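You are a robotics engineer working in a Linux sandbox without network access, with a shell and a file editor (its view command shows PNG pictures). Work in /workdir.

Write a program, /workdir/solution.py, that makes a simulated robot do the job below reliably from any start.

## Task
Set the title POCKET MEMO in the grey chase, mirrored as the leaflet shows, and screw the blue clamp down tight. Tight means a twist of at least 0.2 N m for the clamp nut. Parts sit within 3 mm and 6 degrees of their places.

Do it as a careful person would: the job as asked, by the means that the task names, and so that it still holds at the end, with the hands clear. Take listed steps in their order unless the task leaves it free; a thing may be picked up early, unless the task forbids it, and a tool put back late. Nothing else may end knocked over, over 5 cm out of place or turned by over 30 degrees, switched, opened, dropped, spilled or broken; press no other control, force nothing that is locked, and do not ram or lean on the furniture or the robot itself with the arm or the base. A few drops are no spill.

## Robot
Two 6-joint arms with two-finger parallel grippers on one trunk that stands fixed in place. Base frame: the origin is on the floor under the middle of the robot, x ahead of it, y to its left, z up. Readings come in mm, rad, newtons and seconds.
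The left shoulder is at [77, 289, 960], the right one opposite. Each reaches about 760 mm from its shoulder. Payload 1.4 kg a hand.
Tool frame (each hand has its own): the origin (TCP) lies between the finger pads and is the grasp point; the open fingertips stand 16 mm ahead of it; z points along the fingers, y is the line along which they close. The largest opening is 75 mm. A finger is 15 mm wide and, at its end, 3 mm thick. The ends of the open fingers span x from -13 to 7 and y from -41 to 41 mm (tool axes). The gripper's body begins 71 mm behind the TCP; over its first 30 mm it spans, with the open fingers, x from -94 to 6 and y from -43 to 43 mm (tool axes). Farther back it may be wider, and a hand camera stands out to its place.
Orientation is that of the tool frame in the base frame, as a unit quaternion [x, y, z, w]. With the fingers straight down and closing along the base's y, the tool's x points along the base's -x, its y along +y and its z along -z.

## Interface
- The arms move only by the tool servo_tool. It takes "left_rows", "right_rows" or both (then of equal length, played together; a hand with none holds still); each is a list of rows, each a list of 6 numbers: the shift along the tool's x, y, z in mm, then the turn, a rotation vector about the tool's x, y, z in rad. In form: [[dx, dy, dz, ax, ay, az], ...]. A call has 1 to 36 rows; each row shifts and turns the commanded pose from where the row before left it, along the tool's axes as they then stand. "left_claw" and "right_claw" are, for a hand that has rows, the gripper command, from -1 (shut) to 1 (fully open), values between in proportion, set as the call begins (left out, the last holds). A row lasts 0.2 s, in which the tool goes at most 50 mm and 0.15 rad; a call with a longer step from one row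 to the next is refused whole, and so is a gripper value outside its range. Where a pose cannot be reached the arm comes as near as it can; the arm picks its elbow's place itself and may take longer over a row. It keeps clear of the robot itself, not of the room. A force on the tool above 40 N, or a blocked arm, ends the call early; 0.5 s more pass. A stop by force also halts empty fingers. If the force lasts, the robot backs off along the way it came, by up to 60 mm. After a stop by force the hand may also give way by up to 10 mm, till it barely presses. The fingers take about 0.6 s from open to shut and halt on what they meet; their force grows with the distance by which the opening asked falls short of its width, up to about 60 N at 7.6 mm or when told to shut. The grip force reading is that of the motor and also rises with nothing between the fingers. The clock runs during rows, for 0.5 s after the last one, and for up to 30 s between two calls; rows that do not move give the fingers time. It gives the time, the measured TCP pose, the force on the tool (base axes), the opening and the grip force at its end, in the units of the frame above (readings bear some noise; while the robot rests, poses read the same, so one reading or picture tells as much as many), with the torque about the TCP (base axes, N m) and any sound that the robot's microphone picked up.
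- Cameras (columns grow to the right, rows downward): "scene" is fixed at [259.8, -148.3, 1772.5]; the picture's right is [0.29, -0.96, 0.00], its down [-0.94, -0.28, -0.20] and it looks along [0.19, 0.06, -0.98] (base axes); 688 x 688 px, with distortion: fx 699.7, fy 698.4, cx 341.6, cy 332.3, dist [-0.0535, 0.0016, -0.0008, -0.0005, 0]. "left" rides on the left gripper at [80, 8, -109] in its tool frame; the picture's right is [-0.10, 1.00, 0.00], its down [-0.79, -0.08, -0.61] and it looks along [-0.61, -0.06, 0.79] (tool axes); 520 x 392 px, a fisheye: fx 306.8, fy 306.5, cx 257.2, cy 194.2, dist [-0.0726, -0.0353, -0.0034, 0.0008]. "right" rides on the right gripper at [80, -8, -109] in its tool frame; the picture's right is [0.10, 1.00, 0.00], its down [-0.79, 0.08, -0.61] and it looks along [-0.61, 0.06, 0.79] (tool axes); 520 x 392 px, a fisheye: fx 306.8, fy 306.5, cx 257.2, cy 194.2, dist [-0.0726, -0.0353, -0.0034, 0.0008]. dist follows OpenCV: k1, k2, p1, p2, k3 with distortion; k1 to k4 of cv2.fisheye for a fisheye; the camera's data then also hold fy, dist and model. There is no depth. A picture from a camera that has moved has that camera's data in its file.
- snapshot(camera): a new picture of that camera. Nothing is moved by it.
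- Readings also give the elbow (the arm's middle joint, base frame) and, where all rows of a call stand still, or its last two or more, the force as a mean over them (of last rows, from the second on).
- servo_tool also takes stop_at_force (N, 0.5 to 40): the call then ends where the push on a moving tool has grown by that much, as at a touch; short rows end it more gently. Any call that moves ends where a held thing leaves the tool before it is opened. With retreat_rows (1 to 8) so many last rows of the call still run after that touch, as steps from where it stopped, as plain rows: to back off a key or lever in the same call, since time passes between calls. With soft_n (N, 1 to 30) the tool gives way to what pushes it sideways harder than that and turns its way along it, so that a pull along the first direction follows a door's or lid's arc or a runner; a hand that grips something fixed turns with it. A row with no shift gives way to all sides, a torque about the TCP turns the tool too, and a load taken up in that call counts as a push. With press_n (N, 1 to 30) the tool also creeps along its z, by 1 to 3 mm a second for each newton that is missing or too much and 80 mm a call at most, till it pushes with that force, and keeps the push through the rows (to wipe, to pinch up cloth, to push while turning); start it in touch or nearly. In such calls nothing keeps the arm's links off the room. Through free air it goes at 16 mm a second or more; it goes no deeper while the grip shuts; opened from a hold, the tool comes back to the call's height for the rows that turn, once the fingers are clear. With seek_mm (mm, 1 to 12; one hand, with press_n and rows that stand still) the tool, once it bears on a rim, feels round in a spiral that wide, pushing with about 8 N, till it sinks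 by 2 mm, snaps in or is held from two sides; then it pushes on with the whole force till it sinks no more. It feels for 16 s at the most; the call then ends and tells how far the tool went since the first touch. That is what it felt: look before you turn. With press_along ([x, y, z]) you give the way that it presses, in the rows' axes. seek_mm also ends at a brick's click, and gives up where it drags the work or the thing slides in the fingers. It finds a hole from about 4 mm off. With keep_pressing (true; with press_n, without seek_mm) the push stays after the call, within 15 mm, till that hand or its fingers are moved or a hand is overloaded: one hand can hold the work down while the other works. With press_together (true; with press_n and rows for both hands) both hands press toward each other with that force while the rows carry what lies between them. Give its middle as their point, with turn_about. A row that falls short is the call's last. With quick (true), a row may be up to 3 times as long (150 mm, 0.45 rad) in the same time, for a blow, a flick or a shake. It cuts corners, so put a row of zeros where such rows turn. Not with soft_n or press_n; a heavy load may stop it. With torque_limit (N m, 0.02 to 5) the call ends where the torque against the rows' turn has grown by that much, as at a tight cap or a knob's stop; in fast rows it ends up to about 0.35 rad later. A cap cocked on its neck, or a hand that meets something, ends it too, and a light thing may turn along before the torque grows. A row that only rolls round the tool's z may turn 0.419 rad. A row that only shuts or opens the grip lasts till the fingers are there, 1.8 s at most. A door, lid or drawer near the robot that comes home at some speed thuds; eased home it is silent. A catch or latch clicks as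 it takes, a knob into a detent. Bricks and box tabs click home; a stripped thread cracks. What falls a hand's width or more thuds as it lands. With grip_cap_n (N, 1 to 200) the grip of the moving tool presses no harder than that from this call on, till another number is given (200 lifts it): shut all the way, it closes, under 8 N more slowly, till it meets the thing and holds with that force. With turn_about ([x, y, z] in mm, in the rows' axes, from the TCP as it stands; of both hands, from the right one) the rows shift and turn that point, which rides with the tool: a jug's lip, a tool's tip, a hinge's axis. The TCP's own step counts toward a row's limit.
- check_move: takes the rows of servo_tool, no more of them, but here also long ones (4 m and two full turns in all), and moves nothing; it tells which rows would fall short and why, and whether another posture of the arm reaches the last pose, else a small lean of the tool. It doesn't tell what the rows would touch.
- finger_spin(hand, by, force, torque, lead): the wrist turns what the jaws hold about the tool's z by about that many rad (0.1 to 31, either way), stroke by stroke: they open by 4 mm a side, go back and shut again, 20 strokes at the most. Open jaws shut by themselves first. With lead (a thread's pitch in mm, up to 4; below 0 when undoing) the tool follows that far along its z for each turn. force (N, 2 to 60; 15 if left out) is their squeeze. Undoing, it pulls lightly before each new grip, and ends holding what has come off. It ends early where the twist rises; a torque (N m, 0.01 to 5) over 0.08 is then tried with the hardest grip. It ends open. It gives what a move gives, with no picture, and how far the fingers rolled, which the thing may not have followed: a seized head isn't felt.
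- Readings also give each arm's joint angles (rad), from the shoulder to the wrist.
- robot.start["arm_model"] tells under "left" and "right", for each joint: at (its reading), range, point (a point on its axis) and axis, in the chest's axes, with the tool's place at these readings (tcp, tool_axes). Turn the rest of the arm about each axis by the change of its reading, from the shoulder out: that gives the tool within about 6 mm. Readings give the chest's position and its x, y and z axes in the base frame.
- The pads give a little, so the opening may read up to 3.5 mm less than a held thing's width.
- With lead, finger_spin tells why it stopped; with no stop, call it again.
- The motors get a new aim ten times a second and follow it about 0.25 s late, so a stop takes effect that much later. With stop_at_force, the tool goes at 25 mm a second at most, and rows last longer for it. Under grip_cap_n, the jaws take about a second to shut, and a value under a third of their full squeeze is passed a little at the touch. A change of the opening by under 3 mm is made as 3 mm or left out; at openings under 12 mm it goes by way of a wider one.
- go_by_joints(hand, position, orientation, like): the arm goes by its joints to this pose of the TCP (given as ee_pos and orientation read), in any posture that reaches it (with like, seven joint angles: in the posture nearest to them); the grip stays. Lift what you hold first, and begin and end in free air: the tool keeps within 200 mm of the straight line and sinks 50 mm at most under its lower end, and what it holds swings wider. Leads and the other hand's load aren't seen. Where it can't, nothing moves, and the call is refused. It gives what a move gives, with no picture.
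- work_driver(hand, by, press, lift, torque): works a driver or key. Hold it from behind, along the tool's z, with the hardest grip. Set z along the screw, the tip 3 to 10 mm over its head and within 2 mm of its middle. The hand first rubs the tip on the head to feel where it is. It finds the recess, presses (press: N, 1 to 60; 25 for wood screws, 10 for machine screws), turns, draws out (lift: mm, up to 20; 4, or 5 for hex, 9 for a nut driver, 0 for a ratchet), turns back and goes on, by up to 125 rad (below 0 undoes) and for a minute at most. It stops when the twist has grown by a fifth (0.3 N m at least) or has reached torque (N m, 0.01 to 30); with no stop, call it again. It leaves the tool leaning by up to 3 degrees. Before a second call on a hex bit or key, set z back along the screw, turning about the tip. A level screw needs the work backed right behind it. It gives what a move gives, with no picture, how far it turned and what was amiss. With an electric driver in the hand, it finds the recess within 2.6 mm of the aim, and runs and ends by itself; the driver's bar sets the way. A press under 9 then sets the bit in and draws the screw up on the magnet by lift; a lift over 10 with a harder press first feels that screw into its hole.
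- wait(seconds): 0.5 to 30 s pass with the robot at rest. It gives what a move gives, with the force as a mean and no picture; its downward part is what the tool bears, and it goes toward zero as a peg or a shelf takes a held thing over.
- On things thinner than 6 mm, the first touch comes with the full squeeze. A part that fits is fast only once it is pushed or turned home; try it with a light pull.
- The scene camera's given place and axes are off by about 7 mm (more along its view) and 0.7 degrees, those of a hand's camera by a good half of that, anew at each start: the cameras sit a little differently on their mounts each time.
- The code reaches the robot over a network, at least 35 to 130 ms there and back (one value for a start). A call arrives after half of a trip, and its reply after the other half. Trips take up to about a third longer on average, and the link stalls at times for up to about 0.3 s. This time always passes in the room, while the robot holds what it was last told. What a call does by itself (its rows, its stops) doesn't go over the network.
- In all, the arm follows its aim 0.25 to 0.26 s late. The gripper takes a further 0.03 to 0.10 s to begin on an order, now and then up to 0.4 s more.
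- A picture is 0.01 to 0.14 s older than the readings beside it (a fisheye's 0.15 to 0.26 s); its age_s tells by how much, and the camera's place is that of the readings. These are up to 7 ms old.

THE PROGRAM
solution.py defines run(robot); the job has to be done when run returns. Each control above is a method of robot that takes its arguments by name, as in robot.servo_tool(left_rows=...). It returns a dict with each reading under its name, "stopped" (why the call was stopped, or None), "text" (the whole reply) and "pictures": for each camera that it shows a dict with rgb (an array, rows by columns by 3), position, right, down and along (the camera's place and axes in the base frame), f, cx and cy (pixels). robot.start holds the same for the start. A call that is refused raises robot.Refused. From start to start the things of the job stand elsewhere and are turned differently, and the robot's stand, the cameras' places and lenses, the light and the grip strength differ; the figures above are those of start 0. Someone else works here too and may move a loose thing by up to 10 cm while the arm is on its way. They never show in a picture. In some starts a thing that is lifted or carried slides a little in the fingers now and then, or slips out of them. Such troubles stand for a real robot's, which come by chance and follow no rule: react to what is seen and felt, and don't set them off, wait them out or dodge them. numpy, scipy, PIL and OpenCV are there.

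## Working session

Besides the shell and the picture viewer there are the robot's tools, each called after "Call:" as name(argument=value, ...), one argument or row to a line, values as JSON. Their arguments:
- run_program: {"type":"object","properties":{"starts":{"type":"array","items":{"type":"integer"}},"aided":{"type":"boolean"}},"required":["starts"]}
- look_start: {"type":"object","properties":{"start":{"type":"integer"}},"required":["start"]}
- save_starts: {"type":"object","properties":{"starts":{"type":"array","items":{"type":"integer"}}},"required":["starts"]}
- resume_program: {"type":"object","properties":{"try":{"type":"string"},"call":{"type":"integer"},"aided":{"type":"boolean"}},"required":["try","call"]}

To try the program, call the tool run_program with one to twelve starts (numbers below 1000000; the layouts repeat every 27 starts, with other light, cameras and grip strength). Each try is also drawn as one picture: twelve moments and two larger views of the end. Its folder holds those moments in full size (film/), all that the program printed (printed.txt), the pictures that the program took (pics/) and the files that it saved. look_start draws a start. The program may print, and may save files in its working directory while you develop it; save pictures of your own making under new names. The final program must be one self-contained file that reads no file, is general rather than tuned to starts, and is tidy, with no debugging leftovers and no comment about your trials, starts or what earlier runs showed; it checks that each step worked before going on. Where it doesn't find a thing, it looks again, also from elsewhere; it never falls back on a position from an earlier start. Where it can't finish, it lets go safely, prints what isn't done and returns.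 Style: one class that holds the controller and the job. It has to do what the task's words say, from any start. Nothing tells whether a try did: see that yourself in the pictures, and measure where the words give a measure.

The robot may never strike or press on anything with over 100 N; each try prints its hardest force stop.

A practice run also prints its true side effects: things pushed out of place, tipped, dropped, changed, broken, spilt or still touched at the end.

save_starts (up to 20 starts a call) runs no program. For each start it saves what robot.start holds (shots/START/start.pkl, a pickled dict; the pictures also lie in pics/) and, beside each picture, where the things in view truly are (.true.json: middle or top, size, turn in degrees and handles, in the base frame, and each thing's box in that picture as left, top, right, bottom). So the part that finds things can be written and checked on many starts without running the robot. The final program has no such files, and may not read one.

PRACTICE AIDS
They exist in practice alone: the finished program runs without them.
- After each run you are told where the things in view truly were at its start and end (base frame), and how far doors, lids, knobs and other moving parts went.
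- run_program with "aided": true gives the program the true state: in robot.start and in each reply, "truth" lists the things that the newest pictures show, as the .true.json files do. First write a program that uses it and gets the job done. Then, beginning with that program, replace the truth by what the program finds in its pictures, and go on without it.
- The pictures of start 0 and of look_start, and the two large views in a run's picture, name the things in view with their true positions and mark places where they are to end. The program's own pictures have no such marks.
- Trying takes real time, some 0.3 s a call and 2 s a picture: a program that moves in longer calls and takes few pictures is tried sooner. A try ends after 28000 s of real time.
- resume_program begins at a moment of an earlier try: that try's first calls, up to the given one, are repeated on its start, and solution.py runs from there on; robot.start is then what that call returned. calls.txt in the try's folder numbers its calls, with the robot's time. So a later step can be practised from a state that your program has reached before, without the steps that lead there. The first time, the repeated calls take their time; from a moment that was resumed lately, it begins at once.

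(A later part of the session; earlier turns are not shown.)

```bash
cd /workdir/dev; sed -n 1,440p p5.py
```

```text
# ---------------------------------------------------------------- the controller and the job

WEIGHT = dict(chase=13.5, clamp=.8, nut=.4, spacer=.2)    # N; a letter weighs as the nut does
HOLES = dict(clamp=np.array([HOLE[0], 0, CLAMP[1, 0, 2]]), nut=-Z * NUT_HEIGHT / 2)
MOUTH = -9.            # where a block's leading face comes down: beside the outer rail, short of the middle one
OPEN_FLOOR = -38.      # where the fingers get at a part that lies in the chase
RAKING = 3.            # N
THREAD = 6.            # how far the nut has to run down
LIGHT_GRIP, TIGHT = 10, .36    # N, N m; the torque allows for the friction that is read with it
OUTER_LOOKS = ((-8, 570, 860, 25, 0), (-8, 520, 860, 15, 0), (-8, 450, 860, 5, 0), (-8, 380, 880, -5, 0),
               (-8, 270, 880, -10, 0), (0, 400, 860, 0, -85))    # swing, reach, height, pitch and roll
INNER_LOOKS = ((40, 270, 880, -10, 0), (38, 380, 880, -5, 0), (35, 450, 860, 5, 0), (32, 520, 860, 15, 0),
               (27, 570, 860, 25, 0), (20, 480, 850, 0, 85))
ATTEMPTS = 30
PARK, DRAWN_IN = (-25, 300, 900, 0, 0), (0, 330, 900, 0, 0)


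def posture(hand, swing, out, height, pitch, roll):
    """The joints for a tool this far out, with swing and roll counted inward, in degrees."""
    swing, roll = -SIDE[hand] * radians([swing, roll])
    place = SHOULDER[hand] + about(Z, swing) @ (out, 0, 0)
    return inverse(hand, frame(tool_axes(swing + roll, radians(pitch)), [*place[:2], height]))


def eased(count):
    return (1 - np.cos(pi * np.arange(1, count + 1) / count)) / 2


def ramped(rows):
    """Shares of a way that takes so many rows at full speed, with a start and an end at less."""
    count = int(rows) + 3
    speeds = np.minimum(np.minimum(np.arange(1, count + 1), np.arange(count, 0, -1)), 3)
    return np.cumsum(speeds) / speeds.sum()


def paced(hand, waypoints, pace):
    """Joints for each row of a smooth move through the waypoints, at up to pace mm a row."""
    fine = np.vstack([np.linspace(a, b, 20, endpoint=False) for a, b in zip(waypoints, waypoints[1:])] + [waypoints[-1]])
    steps = between(forward(hand, fine[:-1]), forward(hand, fine[1:]))
    rows = np.r_[0, np.cumsum(np.maximum(norm(steps[:, :3], axis=1) / pace, norm(steps[:, 3:], axis=1) / .0031 / pace))]
    return np.stack([np.interp(ramped(rows[-1]) * rows[-1], rows, joint) for joint in fine.T], 1)


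def sits(thing, seat):
    """Whether a part is in this seat; the nut may still be high on its thread."""
    misses = between(seat, thing.pose @ twins(thing))
    height = THREAD + 2 if thing.kind == 'nut' else 2.5
    return ((norm(misses[:, :2], axis=1) < 3) & (abs(misses[:, 2]) < height) & (norm(misses[:, 3:], axis=1) < .15)).any()


def require(condition, trouble):
    if not condition:
        raise RuntimeError(trouble)


class Typesetter:
    """Drives the two soft arms by what their cameras see, and does the job with them."""

    def __init__(self, robot):
        self.robot = robot
        self.arms = [Record(hand=hand, errors=0 * ERRORS, learnt=0 * ERRORS, doubt=ERRORS, green=None, q=None,
                            play=0 * PLAY, leads=np.outer([-1, 1], FRICTION + PLAY), load=0., held=None) for hand in SIDE]
        self.things, self.phantoms, self.vain_grips, self.surveys = [], [], [], 0
        self.chase = self.ground = self.setter = self.last_held = None
        self.stud, self.raked = STUD, False
        model_chase([])
        self.note(robot.start)
        for arm in self.arms:
            arm.command, arm.parked = arm.q, False
            arm.mount = arm.given = inv(forward(arm.hand, arm.q)) @ self.camera_pose(robot.start['pictures'][arm.hand])

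    # ------------------------------------------------------------ moving

    def note(self, reply):
        for arm in self.arms:
            R = Rotation.from_quat(reply[arm.hand + '_orientation']).as_matrix()
            q = inverse(arm.hand, frame(R, reply[arm.hand + '_ee_pos']))
            if arm.q is not None:
                arm.play = np.clip(arm.play + q - arm.q, -PLAY, PLAY)
            arm.q, arm.opening = q, reply[arm.hand + '_grip_width']

    def call(self, name, **arguments):
        reply = getattr(self.robot, name)(**arguments)
        self.note(reply)
        return reply

    def tool(self, arm):
        return true_tool(arm.hand, arm.q - arm.play, arm.errors)

    def anchor(self, arm):
        """Gives the arm its command outright, as the sum of many rows drifts."""
        pose = forward(arm.hand, arm.command)
        with suppress(self.robot.Refused):
            self.call('go_by_joints', hand=arm.hand, position=pose[:3, 3].tolist(),
                      orientation=Rotation.from_matrix(pose[:3, :3]).as_quat().tolist())

    def resync(self):
        """Makes the commanded poses known again after a stop, by sending the arms to where they are."""
        for arm in sorted(self.arms, key=lambda arm: arm.load):
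            arm.load *= arm.opening > 3
            arm.command = np.clip(arm.q + self.sag(arm, arm.q) * arm.load, LOWEST, HIGHEST)
            self.anchor(arm)

    def sag(self, arm, q):
        """How far each newton in the hand pulls the joints off their command."""
        return jacobian(arm.hand, q)[2] / STIFFNESS

    def commands(self, arm, path, loads=None):
        """The commands that draw the joints along the path against their friction and the load."""
        path = np.vstack([arm.q - arm.play, path])
        loads = np.r_[arm.load, np.full(len(path) - 1, arm.load) if loads is None else loads]
        sags = [self.sag(arm, q) * load if load else 0 for q, load in zip(path, loads)]
        lead, commands = np.clip((arm.command - path[0] - sags[0]) / drag(path[0]), *arm.leads), []
        for i, q in enumerate(path):
            ahead = path[i:] - path[max(i - 1, 0)]
            way = ahead[(abs(ahead) > 1.2e-3).argmax(0), range(6)]
            lead = np.where(abs(way) > 1.2e-3, np.where(way > 0, arm.leads[1], arm.leads[0]), lead)
            commands.append(q + lead * drag(q) + sags[i])
        arm.load = loads[-1]
        return np.clip(commands + LAG * np.diff(path, axis=0, append=path[-1:]), LOWEST, HIGHEST)

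    def play(self, plans, opening=None, **manner):
        """Runs the arms' commands together, a row each; a row that is too long is split."""
        count = max(len(commands) for _, commands in plans)
        table = np.stack([np.vstack([arm.command, commands] + [commands[-1]] * (count - len(commands)))
                          for arm, commands in plans], 1)
        while True:
            poses = np.stack([forward(arm.hand, table[:, i]) for i, (arm, _) in enumerate(plans)], 1)
            rows = between(np.eye(4), inv(poses[:-1]) @ poses[1:])
            long = np.flatnonzero(((norm(rows[..., :3], axis=2) > 49) | (norm(rows[..., 3:], axis=2) > .148)).any(1))
            if not len(long):
                break
            table = np.insert(table, long + 1, (table[long] + table[long + 1]) / 2, 0)
        for start in range(0, len(rows), 36):
            orders = {arm.hand + '_rows': rows[start:start + 36, i].tolist() for i, (arm, _) in enumerate(plans)}
            if opening is not None:
                orders.update({arm.hand + '_claw': min(opening / 37.5 - 1, 1) for arm, _ in plans})
            reply = self.call('servo_tool', **orders, **manner)
            for i, (arm, _) in enumerate(plans):
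                arm.command = table[min(start + 36, len(rows)), i]
            astray = any(abs(arm.command - arm.q).max() > .3 + arm.load / 40 for arm, _ in plans)
            if reply['stopped'] or astray or 'out of reach' in reply['text']:
                self.resync()
                require('torque_limit' in manner and reply['stopped'], reply['stopped'] or 'an arm has not followed its way')
                break
        return reply

    def set_fingers(self, arm, opening, force=200):
        self.play([(arm, [arm.command] * (1 if force == 200 else 4))], opening, grip_cap_n=force)

    def glide(self, arm, *goals, pace=9., early=1, free=True):
        """Moves the tool in straight lines, or with all but the height made good early."""
        before, poses = arm.q, []
        for start, goal in zip((self.tool(arm),) + goals, goals):
            step = between(start, goal)
            shares = eased(int(max(norm(step[:3]) / pace, norm(step[3:]) / .07)) + 2)[:, None]
            poses += list(nudged(start, (1 - (1 - shares) ** [early, early, 1, early, early, early]) * step))
        path = solve(arm, np.array(poses))
        require(leeway(path[-1]) > min(leeway(before), 0) - .03, 'a place is out of reach')
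        self.play([(arm, self.commands(arm, np.vstack([path, path[-1]])))])
        if free and arm.load < 1:
            self.learn_leads(arm, arm.q - before, path[-1] - path[len(path) // 2])

    def learn_leads(self, arm, moved, late):
        """Notes how far the joints that have slid through free air trail their commands."""
        trail = (arm.command - arm.q + arm.play - self.sag(arm, arm.q) * arm.load) / drag(arm.q) * np.sign(moved)
        for joint in np.flatnonzero((abs(moved) > FRICTION) & (moved * late > 0)):
            cell = int(moved[joint] > 0), joint
            lead = np.clip(trail[joint], .2 * FRICTION[joint], 1.7 * FRICTION[joint]) * np.sign(moved[joint])
            arm.leads[cell] += .4 * (lead - arm.leads[cell])

    def press(self, arm, point, force):
        """Pushes for a moment at a point of what the arm holds, without turning it."""
        wrench = np.r_[force, np.cross(point - self.tool(arm)[:3, 3], force)]
        give = wrench @ jacobian(arm.hand, arm.q) / STIFFNESS
        self.play([(arm, arm.command + np.outer([.25, .5, .75, 1, 1, 1, .5, 0], give))])

    def lift(self, arm, height, **manner):
        self.glide(arm, shifted(self.tool(arm), height * Z), **manner)

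    def weigh(self, arm, load):
        """Takes a load up or lets it down, staying in place."""
        loads = np.linspace(arm.load, load, int(abs(load - arm.load) / 2.5) + 2)[1:]
        self.play([(arm, self.commands(arm, np.tile(arm.q - arm.play, (len(loads), 1)), loads))])

    def route(self, arm, goal):
        """Waypoints to the goal's joints, drawn in and up as far as the things between require."""
        ends = np.array([arm.q - arm.play, goal])
        drawn = np.where([1, 0, 0, 0, 0, 1], ends, posture(arm.hand, *DRAWN_IN))
        if self.ground is None:
            return ends
        heights, points = self.heights(arm.held), hand_points(arm.opening + 10, 0)
        if arm.held:
            points = np.vstack([points, carry(arm.carried, SHAPES[arm.held.kind].points)])
        for share in (0, .2, .4, .7, 1):
            waypoints = np.vstack([ends[0], ends + share * (drawn - ends), ends[1]])
            path = paced(arm.hand, waypoints, 10)
            poses = true_tool(arm.hand, path, arm.errors)
            away = np.minimum(*(norm(between(poses[end], poses) * (1, 1, 1, 90, 90, 90), axis=1) for end in (0, -1)))
            rooms = room(heights, shifted(poses, -np.minimum(away / 3, 12)[:, None] * Z), points)
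            if (rooms >= np.clip(away / 8 - 1, 0, 3.5)).all() and clearance(path).min() > min(clearance(ends).min(), 20) - 5:
                break
        return waypoints

    def swing(self, goals, opening=None):
        """Sends arms to new joints at speed."""
        self.play([(arm, self.commands(arm, paced(arm.hand, self.route(arm, q), 40))) for arm, q in goals], opening)
        for arm, _ in goals:
            arm.parked = False

    def park(self, arms):
        arms = [arm for arm in arms if not arm.parked]
        if arms:
            self.swing([(arm, posture(arm.hand, *PARK)) for arm in arms])
        for arm in arms:
            arm.parked = True

    def travel(self, arm, goal, opening=None):
        self.park([other for other in self.arms if other is not arm])
        q = solve(arm, goal)
        require(leeway(q) > -.03, 'a place is out of reach')
        self.swing([(arm, q)], opening)
        self.anchor(arm)

    # ------------------------------------------------------------ seeing

    @staticmethod
    def camera_pose(picture):
        axes = np.array([picture['right'], picture['down'], picture['along']]).T
        return frame(Rotation.from_matrix(axes).as_matrix(), picture['position'])

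    def rest(self):
        """Waits until the arms stand still, as a picture is older than the readings."""
        for _ in range(5):
            before = [self.tool(arm) for arm in self.arms]
            self.call('wait', seconds=.5)
            if max(norm(between(pose, self.tool(arm))[:3]) for pose, arm in zip(before, self.arms)) < 1:
                break

    def snap(self, arm):
        picture = self.robot.snapshot(camera=arm.hand)['pictures'][arm.hand]
        view = Record(arm=arm, rgb=picture['rgb'], tone=toned(picture['rgb']), field=None, ground=None, slack=0 * SLACK,
                      focal=np.array([picture['f'], picture['fy']]), centre=np.array([picture['cx'], picture['cy']]),
                      dist=picture['dist'], q=inverse(arm.hand, self.camera_pose(picture) @ inv(arm.given)) - arm.play)
        self.develop(view)
        return view

    @staticmethod
    def develop(view):
        aim(view)
        view.tool = view.pose @ inv(view.arm.mount)
        view.free = free_pixels(view, view.tool, view.arm.opening, 3)

    def look(self, arm):
        self.rest()
        view = self.snap(arm)
        view.ground = self.ground
        return view

    def heights(self, *without):
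        return relief(self.ground, [thing for thing in self.things if all(thing is not other for other in without)])

    def survey(self):
        """Looks over the whole table with both hands, each time from other places, and finds all anew."""
        views, change = [], np.array([5, -22, 0, 0, 8]) * (0, 1, .5, 1.5)[self.surveys % 4]
        self.surveys += 1
        self.park(self.arms if self.ground else [])
        near = self.inspect() if self.last_held and self.setter else []
        for looks in zip(OUTER_LOOKS + INNER_LOOKS, INNER_LOOKS + OUTER_LOOKS):
            self.swing([(arm, posture(arm.hand, *(look + change))) for arm, look in zip(self.arms, looks)], 75)
            self.rest()
            views += [self.snap(arm) for arm in self.arms]
        for arm in self.arms:
            own = [view for view in views if view.arm is arm]
            if arm.mount is arm.given:
                mount = fit_mount(own, arm.given)
                require(mount is not None, "the fingers can't be made out")
                arm.mount = mount
            for view in own:
                self.develop(view)
            arm.green = table_hue(own)
        letters = calibrate(views, TABLE + np.array([0, BOARD] + [FLOOR] * bool(self.seated())))
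        if self.ground is None:
            require(len(letters) > 3, 'too few letters are in sight')
            for arm in self.arms:
                arm.learnt, arm.doubt = arm.errors.copy(), ERRORS / 30
        self.find_all(views, near)

    def inspect(self):
        """Near views of the chase, in which a part that has got lost there would show."""
        views = []
        for along, roll in ((-35, 0), (-15, .8), (-15, -.8)):
            tool = levelled(self.chase.pose) @ frame(tool_axes(pi + roll), (along, 0, 70))
            if leeway(solve(self.setter, tool)) > .03:
                self.travel(self.setter, tool, 75)
                views.append(self.look(self.setter))
        self.park(self.arms)
        return views

    def find_all(self, views, near):
        hues, odd, seen = overview(views)
        seated, known = self.seated(), [thing for thing in self.things[1:] if thing.known and thing.seat is None]
        boards, chase = find_boards(views, hues), find_chase(views, hues, 14 if seated else 0)
        if self.chase:
            again = search(in_sight(views, self.chase.pose[:3, 3], 4), 'chase', self.chase.pose, level_shifts(8, (-1.5, 0)), radians(4))
            chase = chase if chase and chase.score > again.score + .1 else again
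        require(chase and chase.score > (.18 if self.chase else .25), 'the chase is not in sight')
        self.chase = part(chase)
        self.things = [self.chase] + seated
        self.move_seated()
        self.ground = chart(hues, seen, boards, self.things)
        if not any(thing.kind == 'clamp' for thing in seated):
            clamp = find_clamp(views, hues, self.ground, [thing.pose[:2, 3] for thing in known if thing.kind == 'clamp'])
            self.things += [part(clamp)] if clamp and clamp.score > .25 else []
            self.ground = chart(hues, seen, boards, self.things)
        for view in views:
            view.ground = self.ground
        fits = find_pieces(views, odd, self.ground, self.things)
        for thing in (thing for thing in known if thing.kind != 'clamp'):
            fit = search(in_sight(views, thing.pose[:3, 3], 5), thing.kind, thing.pose, level_shifts(4), 0, self.things)
            fits.append(Record(kind=fit.kind, pose=fit.pose, nick=thing.nick, score=2 * fit.score))
        if near and self.last_held.kind not in HANDLES:
            for view in near:
                fit = search([view], 'chase', self.chase.pose, sidelong_shifts(view, self.chase.pose[:3, 3], 6), radians(2))
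                view.pose = self.chase.pose @ inv(fit.pose) @ view.pose
                for thing in self.things[1:]:
                    hide(view, thing)
            fits += find_strays(near, self.ground, self.things)
        self.things = take_stock(fits, self.things, self.phantoms)
        self.ground = chart(hues, seen, boards, self.things)

    def seated(self):
        return [thing for thing in self.things if thing.seat is not None]

    def move_seated(self):
        for thing in self.seated():
            thing.pose = self.chase.pose @ thing.seat

    def note_seat(self, thing):
        pose = inv(self.chase.pose) @ thing.pose
        thing.seat = frame(p=pose[:3, 3])
        if thing.kind == 'clamp':
            self.stud = np.r_[carry(pose, HOLE)[:2], STUD[2]]
        model_chase(self.seated())

    def track(self, view, thing, reach=7, turn=radians(10), least=.36):
        """Finds a part again in a near view, about where it should be."""
        guess, others = thing.pose, around([other for other in self.things if other is not thing and other.seat is None], thing.pose)
        if not leans(guess) and thing.seat is None:
            levels = np.zeros(1) if thing is self.chase else levels_near(self.ground, guess[:3, 3])
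            settled = rested(thing.kind, levelled(guess), TABLE + levels)
            guess = settled if abs(settled[2, 3] - guess[2, 3]) < 5 else guess
        shifts = sidelong_shifts(view, guess[:3, 3], reach)
        fit = search([view], thing.kind, guess, shifts, turn * (thing.kind != 'nut' or abs(guess[2, 2]) < .7), others)
        if thing.kind == 'nut':
            flipped = search([view], 'nut', fit.pose @ frame(about(X, pi)), shifts, 0, others)
            if flipped.score > max(fit.score + .12, .5):
                thing.pose, thing.known = flipped.pose, True
                require(False, 'the nut lies the other way up')
        found = fit.score * min(fit.count / 42, 1) ** .5 > (.27 if thing is self.chase else least)
        if thing.kind in GLYPHS and facing(view, fit.pose, Z * TYPE_HEIGHT / 2, Z) > 1.1:
            scores = read_face([view], fit.pose)[0]
            own = scores[list(GLYPHS).index(thing.kind), 0]
            if scores.max() > max(own + .1, .8):
                named = name_block([view], fit, others)
                thing.kind, thing.pose, thing.known = named.kind, named.pose, True
                require(False, f'a block turns out to be {thing.kind}')
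            found |= own > .7
        thing.known = found
        self.phantoms += [] if found else [(thing.kind, thing.pose)]
        require(found, f'the {thing.kind} is not where it was')
        thing.pose = fit.pose
        if thing is self.chase:
            self.move_seated()
        return fit

    def is_stray(self, thing):
        return thing is not self.chase and thing.seat is None and over(self.chase, thing.pose[:3, 3])

    def track_stray(self, view, thing):
        """Finds a part that lies on the chase again by the chase, whose edges would mislead a fit."""
        place = inv(self.chase.pose) @ thing.pose
        self.track(view, self.chase, 6, radians(2))
        thing.pose = self.chase.pose @ place

    def check_grip(self, view):
        """Sees how the part sits between the fingers."""
        arm, thing, axes = view.arm, view.arm.held, view.tool[:3, :3]
        require(abs(arm.opening - arm.width + 1.3) < 3, f'the {thing.kind} has slipped out of the fingers')
        spread = np.kron(np.eye(2), axes) @ np.diag([1, .4, 1.5, *radians([.5, 2, .5])])
        guess = view.tool @ arm.carried
        shifts = grid(span(4, 1), span(1, 1), span(7, 1)).reshape(-1, 3)
        turns = span(radians(24), radians(4))
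        support, count = sweep([view], thing.kind, guess, turns, shifts @ axes.T, axis=axes[:, 1])
        merit = support / (count + 10) - .002 * (shifts ** 2 @ (2, 1, .5)) - .5 * turns[:, None] ** 2
        turn, shift = np.unravel_index(merit.argmax(), merit.shape)
        fit = refine([view], thing.kind, nudged(guess, np.r_[axes @ shifts[shift], turns[turn] * axes[:, 1]]), spread)
        if fit.score > .35:
            arm.carried = inv(view.tool) @ fit.pose
        thing.pose = view.tool @ arm.carried
        return fit

    # ------------------------------------------------------------ taking and putting

    def take(self, grip, thing):
        """Comes down on a part, correcting by sight, and shuts the fingers on it."""
        arm, planned, seen = grip.arm, thing.pose, thing.pose
        self.vain_grips.append(grip.tool)
        self.travel(arm, shifted(grip.tool, HOVER * Z), grip.opening)
        down, tolerance = False, np.array([3, 4.5, 2.2] if thing.kind == 'clamp' else [2, 3, 2.2])
        for attempt in range(7):
            view = self.look(arm)
            thing.pose = seen
            if self.is_stray(thing):
                self.track_stray(view, thing)
                seen = thing.pose
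            elif not down or edges_in_view(view, thing.kind, seen, around(self.things, seen))[0].sum() > 25:
                self.track(view, thing, *((6, radians(10), .28) if attempt else (10,)))
            seen, change = seen if down else thing.pose, between(planned, thing.pose) * (1, 1, 1, 0, 0, 1)
            goal = nudged(planned, change) @ inv(planned) @ grip.tool
            miss = between(view.tool, goal)
            if down and (abs(miss[:3] @ goal[:3, :3]) < tolerance).all() and abs(miss[5]) < .06:
                break
            if down:
                tolerance += (.5, .5, .2)
                self.lift(arm, 28 + miss[2])
            down = down or attempt > 1 or (norm(miss[:2]) < 6 and abs(miss[5]) < .15)
            self.glide(arm, goal if down else shifted(goal, HOVER * Z), early=3)
        else:
            require(False, f"the hand doesn't get to the {thing.kind}")
        arm.carried = inv(view.tool) @ goal @ grip.carried
        arm.carried[1, 3] = grip.carried[1, 3]
        arm.carried[:3, :3] = grip.carried[:3, :3]
        self.last_held, thing.known = thing, False
        self.set_fingers(arm, 0)
        require(abs(arm.opening - grip.width + 1.3) < (5.5 if thing.kind == 'block' else 3.3),
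                f'the fingers have missed the {thing.kind}')
        arm.held, arm.grip, arm.width = thing, grip, arm.opening + 1.3
```

```bash
cd /workdir/dev; sed -n 441,865p p5.py
```

```text
        self.vain_grips.pop()

    def holds(self, thing, heights):
        """Both arms' grips on a part, the best first."""
        holds = [grip for arm in self.arms for grip in grips(arm, thing, heights, self.vain_grips)]
        return sorted(holds, key=lambda grip: grip.cost)

    def pick(self, grip, thing):
        self.take(grip, thing)
        grip.arm.load = WEIGHT.get(thing.kind, WEIGHT['nut'])
        self.lift(grip.arm, HOVER)
        self.check_grip(self.look(grip.arm))

    def release(self, arm, gap=11):
        """Opens the fingers a little and draws the hand up."""
        self.weigh(arm, 0)
        arm.held.pose, arm.held = self.tool(arm) @ arm.carried, None
        self.set_fingers(arm, arm.width + gap)
        self.lift(arm, HOVER)

    def put(self, arm, tool):
        """Sets what the arm holds down on the table."""
        thing = arm.held
        self.travel(arm, shifted(tool, HOVER * Z))
        self.check_grip(self.look(arm))
        for depth in (1, 3):
            self.glide(arm, shifted(tool, (TABLE - depth - extent(thing.kind, tool @ arm.carried)[0]) * Z), free=False)
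            if extent(thing.kind, self.tool(arm) @ arm.carried)[0] < TABLE + 2:
                break
        self.leave(arm, 9, radians(20))

    def leave(self, arm, reach, turn):
        """Lets go of what stands on the table, and sees where it has come to rest."""
        thing = arm.held
        self.release(arm)
        thing.pose = rested(thing.kind, levelled(thing.pose), [TABLE])
        self.track(self.look(arm), thing, reach, turn)

    def spots(self, thing, heights, keep_out=False):
        near = SHOULDER[self.setter.hand][:2] + (280, -100 * SIDE[self.setter.hand])
        return free_spots(thing.kind, self.ground, heights, covered([self.chase], 12) | keep_out, near)

    def plan_staging(self, thing, keep_out):
        """The best grip on a part with the place to put it; None if no hand gets at it."""
        heights, best = self.heights(thing), None
        spots = self.spots(thing, heights, keep_out)
        for grip in self.holds(thing, heights):
            if best and grip.cost > best.total - 1.5:
                break
            place = set_down(grip, thing, spots, heights, self.setter, self.vain_grips)
            if place and (not best or grip.cost + place.cost < best.total):
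                best = Record(thing=thing, grip=grip, place=place, total=grip.cost + place.cost, keep_out=keep_out)
        return best

    def plan_room(self, thing, keep_out):
        """The same for a neighbour that keeps the hands from a part."""
        for other in around(self.things[1:], thing.pose, 180):
            if other.seat is None and other.kind not in ('R', 'F', 'block') and self.holds(thing, self.heights(thing, other)):
                plan = self.plan_staging(other, keep_out | covered([thing, other], 50))
                if plan:
                    return plan
        return None

    def wedged(self, thing):
        """Whether a block is down between the chase's rails, and leans there or has evaded the fingers."""
        place, bottom = carry(inv(self.chase.pose), thing.pose[:3, 3]), extent(thing.kind, thing.pose)[0]
        between_rails = self.is_stray(thing) and place[0] > OPEN_FLOOR + 10 and bottom < TABLE + FLOOR + RAIL / 2
        return between_rails and (leans(thing.pose) or any(apart(tool, thing.pose) < 20 for tool in self.vain_grips))

    def stage(self, thing, keep_out=False):
        """Brings a part nearer to standing upright, in the open, and turned as the setter needs it, or makes room for that."""
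        plan = None
        if self.raked or not self.wedged(thing):
            plan = self.plan_staging(thing, keep_out) or self.plan_room(thing, keep_out)
        self.raked = not plan and self.is_stray(thing)
        if self.raked:
            self.rake(thing)
        self.phantoms += [] if plan else [(thing.kind, thing.pose)]
        require(plan, f'no hand gets at the {thing.kind}')
        self.pick(plan.grip, plan.thing)
        self.put_aside(plan.grip.arm, plan.place.tool, plan.keep_out)

    def rake(self, thing):
        """Draws a part out from between the chase's rails, with the shut fingertips behind it or else pressed on its top."""
        arm, axes = self.setter, levelled(self.chase.pose)[:3, :3] @ tool_axes(pi)
        self.travel(arm, frame(axes, thing.pose[:3, 3] + 60 * Z), 40)
        self.track_stray(self.look(arm), thing)
        self.set_fingers(arm, 0)
        way = -max(carry(inv(self.chase.pose), thing.pose[:3, 3])[0] - OPEN_FLOOR, 12) * axes[:, 0]
        top = frame(axes, [*thing.pose[:2, 3], extent(thing.kind, thing.pose)[1] + FINGER[0, 2]])
        behind, aside, depth = grid(np.arange(16, 35, 3), span(6, 2), np.arange(4, 17, 2)).reshape(-1, 3).T
        hooks = top @ frame(p=np.stack([behind, aside, depth], 1))
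        rooms = room(self.heights(), hooks, hand_points(0, 0))
        for share in (.5, 1):
            rooms = np.minimum(rooms, room(self.heights(thing), shifted(hooks, share * way), hand_points(0, 0)))
        costs = np.array([np.inf, 3, 0, 0, 0])[rooms] + behind / 6 + abs(aside) / 3 - depth / 2
        costs[hooks[:, 2, 3] - FINGER[0, 2] < TABLE + FLOOR + 4] = np.inf
        if np.isfinite(costs.min()):
            start, way = hooks[costs.argmin()], way + (20 - behind[costs.argmin()]) * axes[:, 0]
        else:
            start = top
        self.glide(arm, start, pace=6, early=3, free=False)
        self.weigh(arm, -RAKING * (start is top))
        self.glide(arm, shifted(start, way), pace=3, free=False)
        self.weigh(arm, 0)
        self.lift(arm, HOVER)
        self.last_held, thing.known = thing, False

    def put_aside(self, arm, fallback, keep_out=False):
        heights, arm.grip.carried = self.heights(arm.held), arm.carried
        place = set_down(arm.grip, arm.held, self.spots(arm.held, heights, keep_out), heights, self.setter, self.vain_grips)
        self.put(arm, place.tool if place else fallback)

    # ------------------------------------------------------------ the chase

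    def site_chase(self):
        """Brings the chase to where one arm reaches all of it well."""
        for _ in range(12):
            self.setter = min(self.arms, key=lambda arm: awkwardness(arm, self.chase.pose))
            if awkwardness(self.setter, self.chase.pose) < 2.5 + self.surveys / 2 + 8 * bool(self.seated()):
                return
            heights, pieces = self.heights(self.chase), [thing for thing in self.things[1:] if thing.seat is None]
            holds = self.holds(self.chase, heights)
            way = haul(holds, self.chase, sites(self.arms, self.ground, pieces), heights)
            if not way and self.seated():
                return
            way = way or tug(holds, self.chase, self.ground, pieces)
            require(way, "the chase can't be brought within reach")
            self.setter = min(self.arms, key=lambda arm: awkwardness(arm, way.end))
            if way.blockers:
                self.stage(way.blockers[0], footprint(way.end, CHASE[0], 22))
            else:
                self.move_chase(way)
        require(False, "the chase doesn't come to its place")

    def hoist(self, arm, tool):
        """Raises the chase until the tool is at this pose, and learns its weight by the arm's sag."""
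        for _ in range(3):
            self.glide(arm, tool, pace=6)
            lack = tool[2, 3] - self.tool(arm)[2, 3]
            arm.load += lack / (self.sag(arm, arm.q) ** 2 @ STIFFNESS)
            require(7 < arm.load < 22, "the chase doesn't come up")
            if lack < 4:
                break

    def move_chase(self, way):
        """Carries the chase, or draws it over the table with half of its weight in the hand."""
        arm, tools = way.grip.arm, shifted(way.tools, way.lift * Z)
        self.take(way.grip, self.chase)
        self.weigh(arm, WEIGHT['chase'] * (1 if way.lift else .5))
        if way.lift:
            self.hoist(arm, tools[0])
        self.play([(arm, self.commands(arm, paced(arm.hand, np.vstack([arm.q - arm.play, solve(arm, tools[1:])]), 18 if way.lift else 6)))])
        self.glide(arm, way.tools[-1], pace=5)
        self.leave(arm, 14, radians(7))

    # ------------------------------------------------------------ setting

    def fetch(self, kind):
        """Gets a part of this kind into the setter's hand, held for setting."""
        for _ in range(9):
            fitting = [thing for thing in self.things if thing.kind == kind and thing.seat is None]
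            if not fitting and kind in GLYPHS:
                unread = [thing for thing in self.things if thing.kind == 'block']
                require(unread, f'no {kind} is in sight')
                self.identify(unread[0])
                continue
            require(fitting, f'no {kind} is in sight')
            options = [(thing, *setting_grips(self.setter, thing, thing.pose[None], self.heights(thing), self.vain_grips))
                       for thing in fitting]
            thing, (tool,), (cost,) = min(options, key=lambda option: self.bother(option[0], option[2][0]))
            if kind == 'O' and thing.pose[2, 2] > .9 and not thing.nick and self.find_nick(thing):
                continue
            if cost > 1.6:
                self.stage(thing)
                continue
            width, carried = setting_width(kind), inv(setting_grip(kind))
            thing.pose = tool @ carried
            return self.pick(Record(arm=self.setter, tool=tool, opening=width + 16, width=width, carried=carried, pitch=0), thing)
        require(False, f"the {kind} doesn't come to hand")

    def bother(self, thing, cost):
        """How much work a part is likely to make; one that lies on the chase has to go anyway."""
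        far = min(norm(thing.pose[:2, 3] - place[:2]) for place in SHOULDER.values())
        return min(cost, 3) + 2 * (abs(thing.pose[2, 2]) < .7) + far / 400 - 9 * self.is_stray(thing)

    def peek(self, point, yaws):
        """A near view of a point, looking along one of the yaws as nearly as an arm can; None if none gets there."""
        yaw, turn, pitch, height = grid(yaws, span(1.6, .2), radians(np.arange(0, 41, 10)), [35, 50]).reshape(-1, 4).T
        R = tool_axes(yaw + turn, pitch)
        tools = frame(R, point + R @ (-15, 0, 0) + height[:, None] * Z)
        rooms = room(self.heights(), shifted(tools, -8 * Z), hand_points(75, 75))
        costs = [unease(leeway(solve(arm, tools)), rooms) + 2 * turn ** 2 + 3 * (pitch - .4) ** 2 + height / 50 for arm in self.arms]
        arm, best = np.unravel_index(np.argmin(costs), np.shape(costs))
        if not np.isfinite(costs[arm][best]):
            return None
        self.travel(self.arms[arm], tools[best], 75)
        return self.look(self.arms[arm])

    def identify(self, thing):
        """Reads the letter on a block that doesn't stand upright, or else turns the block up."""
        letters = [letter for letter in GLYPHS if sum(other.kind == letter for other in self.things) < STOCK[letter]]
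        for _ in range(2):
            face = thing.pose[:3, 2]
            view = self.peek(thing.pose[:3, 3], [heading(-face)])
            if not view:
                break
            named = name_block([view], self.track(view, thing), around(self.things, thing.pose), letters)
            thing.kind, thing.pose = named.kind, named.pose
            if named.kind != 'block':
                return
            if face @ thing.pose[:3, 2] > 0 or abs(face[2]) > .7:
                break
        self.stage(thing)

    def find_nick(self, thing):
        """Tells which way round a standing O is, from the groove in one of its sides."""
        for swerve in (0, .4, -.4):
            view = self.peek(thing.pose[:3, 3], heading(thing.pose[:3, 1]) + swerve + np.array([0, pi]))
            if not view:
                return False
            self.track(view, thing)
            side = np.sign(carry(inv(thing.pose), view.pose[:3, 3])[1])
            thing.nick += side * np.clip((.1 - nick_depth(view, thing.pose, side)) / .1, -1.5, 1.5)
            if abs(thing.nick) >= 1:
                break
        thing.pose, thing.nick = thing.pose @ frame(ROLLS[0 if thing.nick > 0 else 2]), 1
        return True

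    def sight(self, arm):
        """Sees the part in the hand and the chase in one picture, and returns the part's pose in the chase."""
        view = self.look(arm)
        self.check_grip(view)
        hide(view, arm.held)
        self.track(view, self.chase, 5, radians(2))
        return inv(self.chase.pose) @ arm.held.pose

    def steer(self, arm, *places, pace=5, early=1, free=False):
        """Takes the part in the hand through these places in the chase, and tells what it lacks to the last."""
        self.glide(arm, *(self.chase.pose @ frame(p=place) @ inv(arm.carried) for place in places), pace=pace, early=early, free=free)
        return places[-1] - (inv(self.chase.pose) @ self.tool(arm) @ arm.carried)[:3, 3]

    def hover(self, arm, place, tolerance):
        """Brings the part in the hand over a place in the chase."""
        above = np.add(place, 32 * Z)
        tool = self.chase.pose @ frame(p=above) @ inv(arm.carried)
        if norm(between(self.tool(arm), tool)[:3]) > 15:
            self.travel(arm, tool)
        for _ in range(4):
            miss = between(self.sight(arm), frame(p=above))
            if norm(miss[:2]) < tolerance and abs(miss[5]) < .07:
                return
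            self.steer(arm, above, pace=9, free=True)
        require(False, f"the {arm.held.kind} doesn't come over the chase")

    def bring(self, arm, kind, place):
        """Gets a block over a place in the chase, and takes it anew if it has slid down in the fingers."""
        for tries_left in (2, 1, 0):
            self.fetch(kind)
            self.hover(arm, place, 6)
            if arm.carried[2, 3] - SHAPES[kind].high[2] < FINGER[0, 2] - 4.5 or not tries_left:
                return
            self.put_aside(arm, arm.grip.tool)

    def slide_in(self, arm, kind, home):
        """Lowers a block before its slot's mouth, leans it on the outer rail and slides it home along that."""
        outward, mouth = np.sign(home[1]) * Y, np.array([MOUTH - WIDTH[kind] / 2, home[1], home[2] + 4])
        self.bring(arm, kind, mouth - 4 * outward)
        for lean in (3.5, 5, 2.5):
            require(self.steer(arm, mouth - 4 * outward, pace=7, early=3)[2] > -6, f'the {kind} stands on something')
            lack = self.steer(arm, mouth + lean * outward, mouth + lean * outward + 18 * X, pace=4)[0]
            if lack < 7 or self.sight(arm)[0, 3] > mouth[0] + 8:
                break
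            self.steer(arm, mouth - 4 * outward + 25 * Z)
            self.sight(arm)
        else:
            require(False, f"the {kind} doesn't go into its slot")
        self.steer(arm, home + 3 * X + 2 * Z)
        self.press(arm, carry(self.chase.pose, home), 5 * self.chase.pose[:3, 0])
        self.steer(arm, home + X)

    def thread(self, arm):
        """Puts the hole of the held part over the stud; the clamp comes down a little clear of the rows."""
        hole = HOLES[arm.held.kind]
        wanted = self.stud - hole + 3 * Z - 2 * X * (arm.held.kind == 'clamp')
        for attempt in range(9):
            self.hover(arm, wanted, 6)
            self.steer(arm, wanted, pace=7, early=3, free=True)
            miss = self.sight(arm)[:3, 3] - wanted
            if norm(miss[:2]) < 1.6 + .3 * attempt:
                self.call('servo_tool', **{arm.hand + '_rows': [[0] * 6] * 2}, press_n=4, seek_mm=5)
                self.resync()
                miss = carry(self.sight(arm), hole) - self.stud
                if norm(miss[:2]) < 3 and miss[2] < -2:
                    return
            self.lift(arm, 30)
        require(False, f"the {arm.held.kind} doesn't go over the stud")

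    def fill(self, kind, seat):
        """Sets a part in its seat, unless one has come to stand there, and sees that it stays."""
        arm = self.setter
        for thing in filter(self.is_stray, self.things):
            if thing.kind == kind and sits(thing, self.chase.pose @ seat):
                return self.note_seat(thing)
            while thing.kind != kind and self.is_stray(thing):
                self.stage(thing)
        if kind in HOLES:
            self.fetch(kind)
            self.thread(arm)
            self.steer(arm, seat[:3, 3] + (4 if kind == 'nut' else -2) * Z, pace=3)
        else:
            self.slide_in(arm, kind, seat[:3, 3])
        self.release(arm, 8)
        self.confirm(self.last_held, shifted(seat, THREAD * Z * (kind == 'nut')))

    def on_stud(self, rolls, tips):
        """Tool poses about the stud, with the fingertips at these heights in the chase."""
        return on_stud(self.setter, carry(self.chase.pose, self.stud * (1, 1, 0)) + np.multiply.outer(tips, Z), rolls)

    def twist(self, arm, roll, tips, pace):
        """Rolls the hand about the stud and returns the torque that it meets."""
        start = between(self.on_stud(0, 0), self.tool(arm))[[5, 2]]
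        shares = np.r_[ramped(abs(roll - start[0]) / pace), 1]
        path = solve(arm, self.on_stud(*(start + np.outer(shares, (roll, tips) - start)).T))
        return self.play([(arm, self.commands(arm, path))], torque_limit=.6)[arm.hand + '_torque'][2]

    def grip_nut(self, arm, force):
        self.set_fingers(arm, 0, force)
        require(abs(arm.opening - 2 * NUT_RADIUS) < 3, 'the fingers have missed the nut')

    def screw_down(self, seat):
        """Runs the nut down in strokes, with a grip so light that it slips at the end, then tightens it."""
        arm, nut = self.setter, next(thing for thing in self.seated() if thing.kind == 'nut')
        self.travel(arm, shifted(self.on_stud(STROKE_END, KNURL), HOVER * Z), 40)
        self.confirm(nut, nut.seat)
        self.glide(arm, self.on_stud(STROKE_END, KNURL), early=3)
        for stroke in range(24):
            self.anchor(arm)
            self.track(self.look(arm), self.chase, 4, radians(3))
            self.grip_nut(arm, LIGHT_GRIP)
            self.twist(arm, -STROKE_END + .5 * (stroke > 7), KNURL - 1.5, .11)
            tight = (stroke > 7 or arm.opening < NUT_RADIUS) and self.tighten(arm)
            self.set_fingers(arm, 40)
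            if tight:
                self.lift(arm, HOVER)
                self.confirm(nut, seat)
                return require(nut.seat[2, 3] < seat[2, 3] + 3, 'the nut has stuck on its way down')
            self.twist(arm, STROKE_END, KNURL, .13)
        require(False, "the nut doesn't get tight")

    def tighten(self, arm):
        """Turns the nut a little farther with the full grip, and tells whether it has got tight."""
        if arm.opening < NUT_RADIUS:
            self.set_fingers(arm, 40)
            self.twist(arm, .5 - STROKE_END, KNURL - 1.5, .13)
        self.grip_nut(arm, 200)
        torques = []
        for roll in np.linspace(.42, 0, 7) - STROKE_END:
            torques.append(self.twist(arm, roll, KNURL - 1.5, .04))
            if min(torques[-2:]) > TIGHT and len(torques) > 1:
                return True
        return False

    def confirm(self, thing, seat):
        """Sees that a part stands in its seat, and notes how."""
        view = self.look(self.setter)
        self.track(view, self.chase, 5, radians(2))
        thing.seat, thing.pose = seat, self.chase.pose @ seat
        try:
            self.track(view, thing, 4, radians(5), .25)
            require(sits(thing, self.chase.pose @ seat), f'the {thing.kind} is not in its seat')
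        except RuntimeError:
            thing.seat = None
            raise
        self.note_seat(thing)

    # ------------------------------------------------------------ the job

    def recover(self):
        """Puts down what the hands still hold and draws them up."""
        self.resync()
        for arm in self.arms:
            if arm.held and arm.opening < arm.width - 5:
                arm.held, arm.load = None, 0
            if arm.held is self.chase is not None:
                self.glide(arm, shifted(self.tool(arm), (TABLE + FLOOR - (self.tool(arm) @ arm.carried)[2, 3]) * Z), pace=5)
                self.release(arm)
            if self.tool(arm)[2, 3] < TABLE + 70:
                if not arm.held:
                    self.set_fingers(arm, arm.opening + 8)
                self.glide(arm, shifted(self.tool(arm), (max(25 - clearance(arm.q), 0), 0, HOVER)), free=False)
            if arm.held:
                self.put_aside(arm, arm.grip.tool)

    def work(self):
        """Does the job; after any trouble it frees the hands, finds all anew and goes on from what is done."""
        order = list(seats())
        for _ in range(ATTEMPTS):
            try:
                self.recover()
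                self.survey()
                self.site_chase()
                for kind, seat in order[len(self.seated()):]:
                    self.fill(kind, seat)
                self.screw_down(order[-1][1])
                print('The title is set and the clamp is tight.')
                break
            except Exception as trouble:
                print('Looking again:', trouble)
        else:
            print('Not done:', ', '.join([f'setting the {kind}' for kind, _ in order[len(self.seated()):]] + ['tightening the nut']))
        self.withdraw()

    def withdraw(self):
        """Leaves the hands empty and clear of the work."""
        for _ in range(3):
            try:
                self.recover()
                return self.park(self.arms)
            except Exception as trouble:
                print('The hands are not clear yet:', trouble)


def run(robot):
    Typesetter(robot).work()
```

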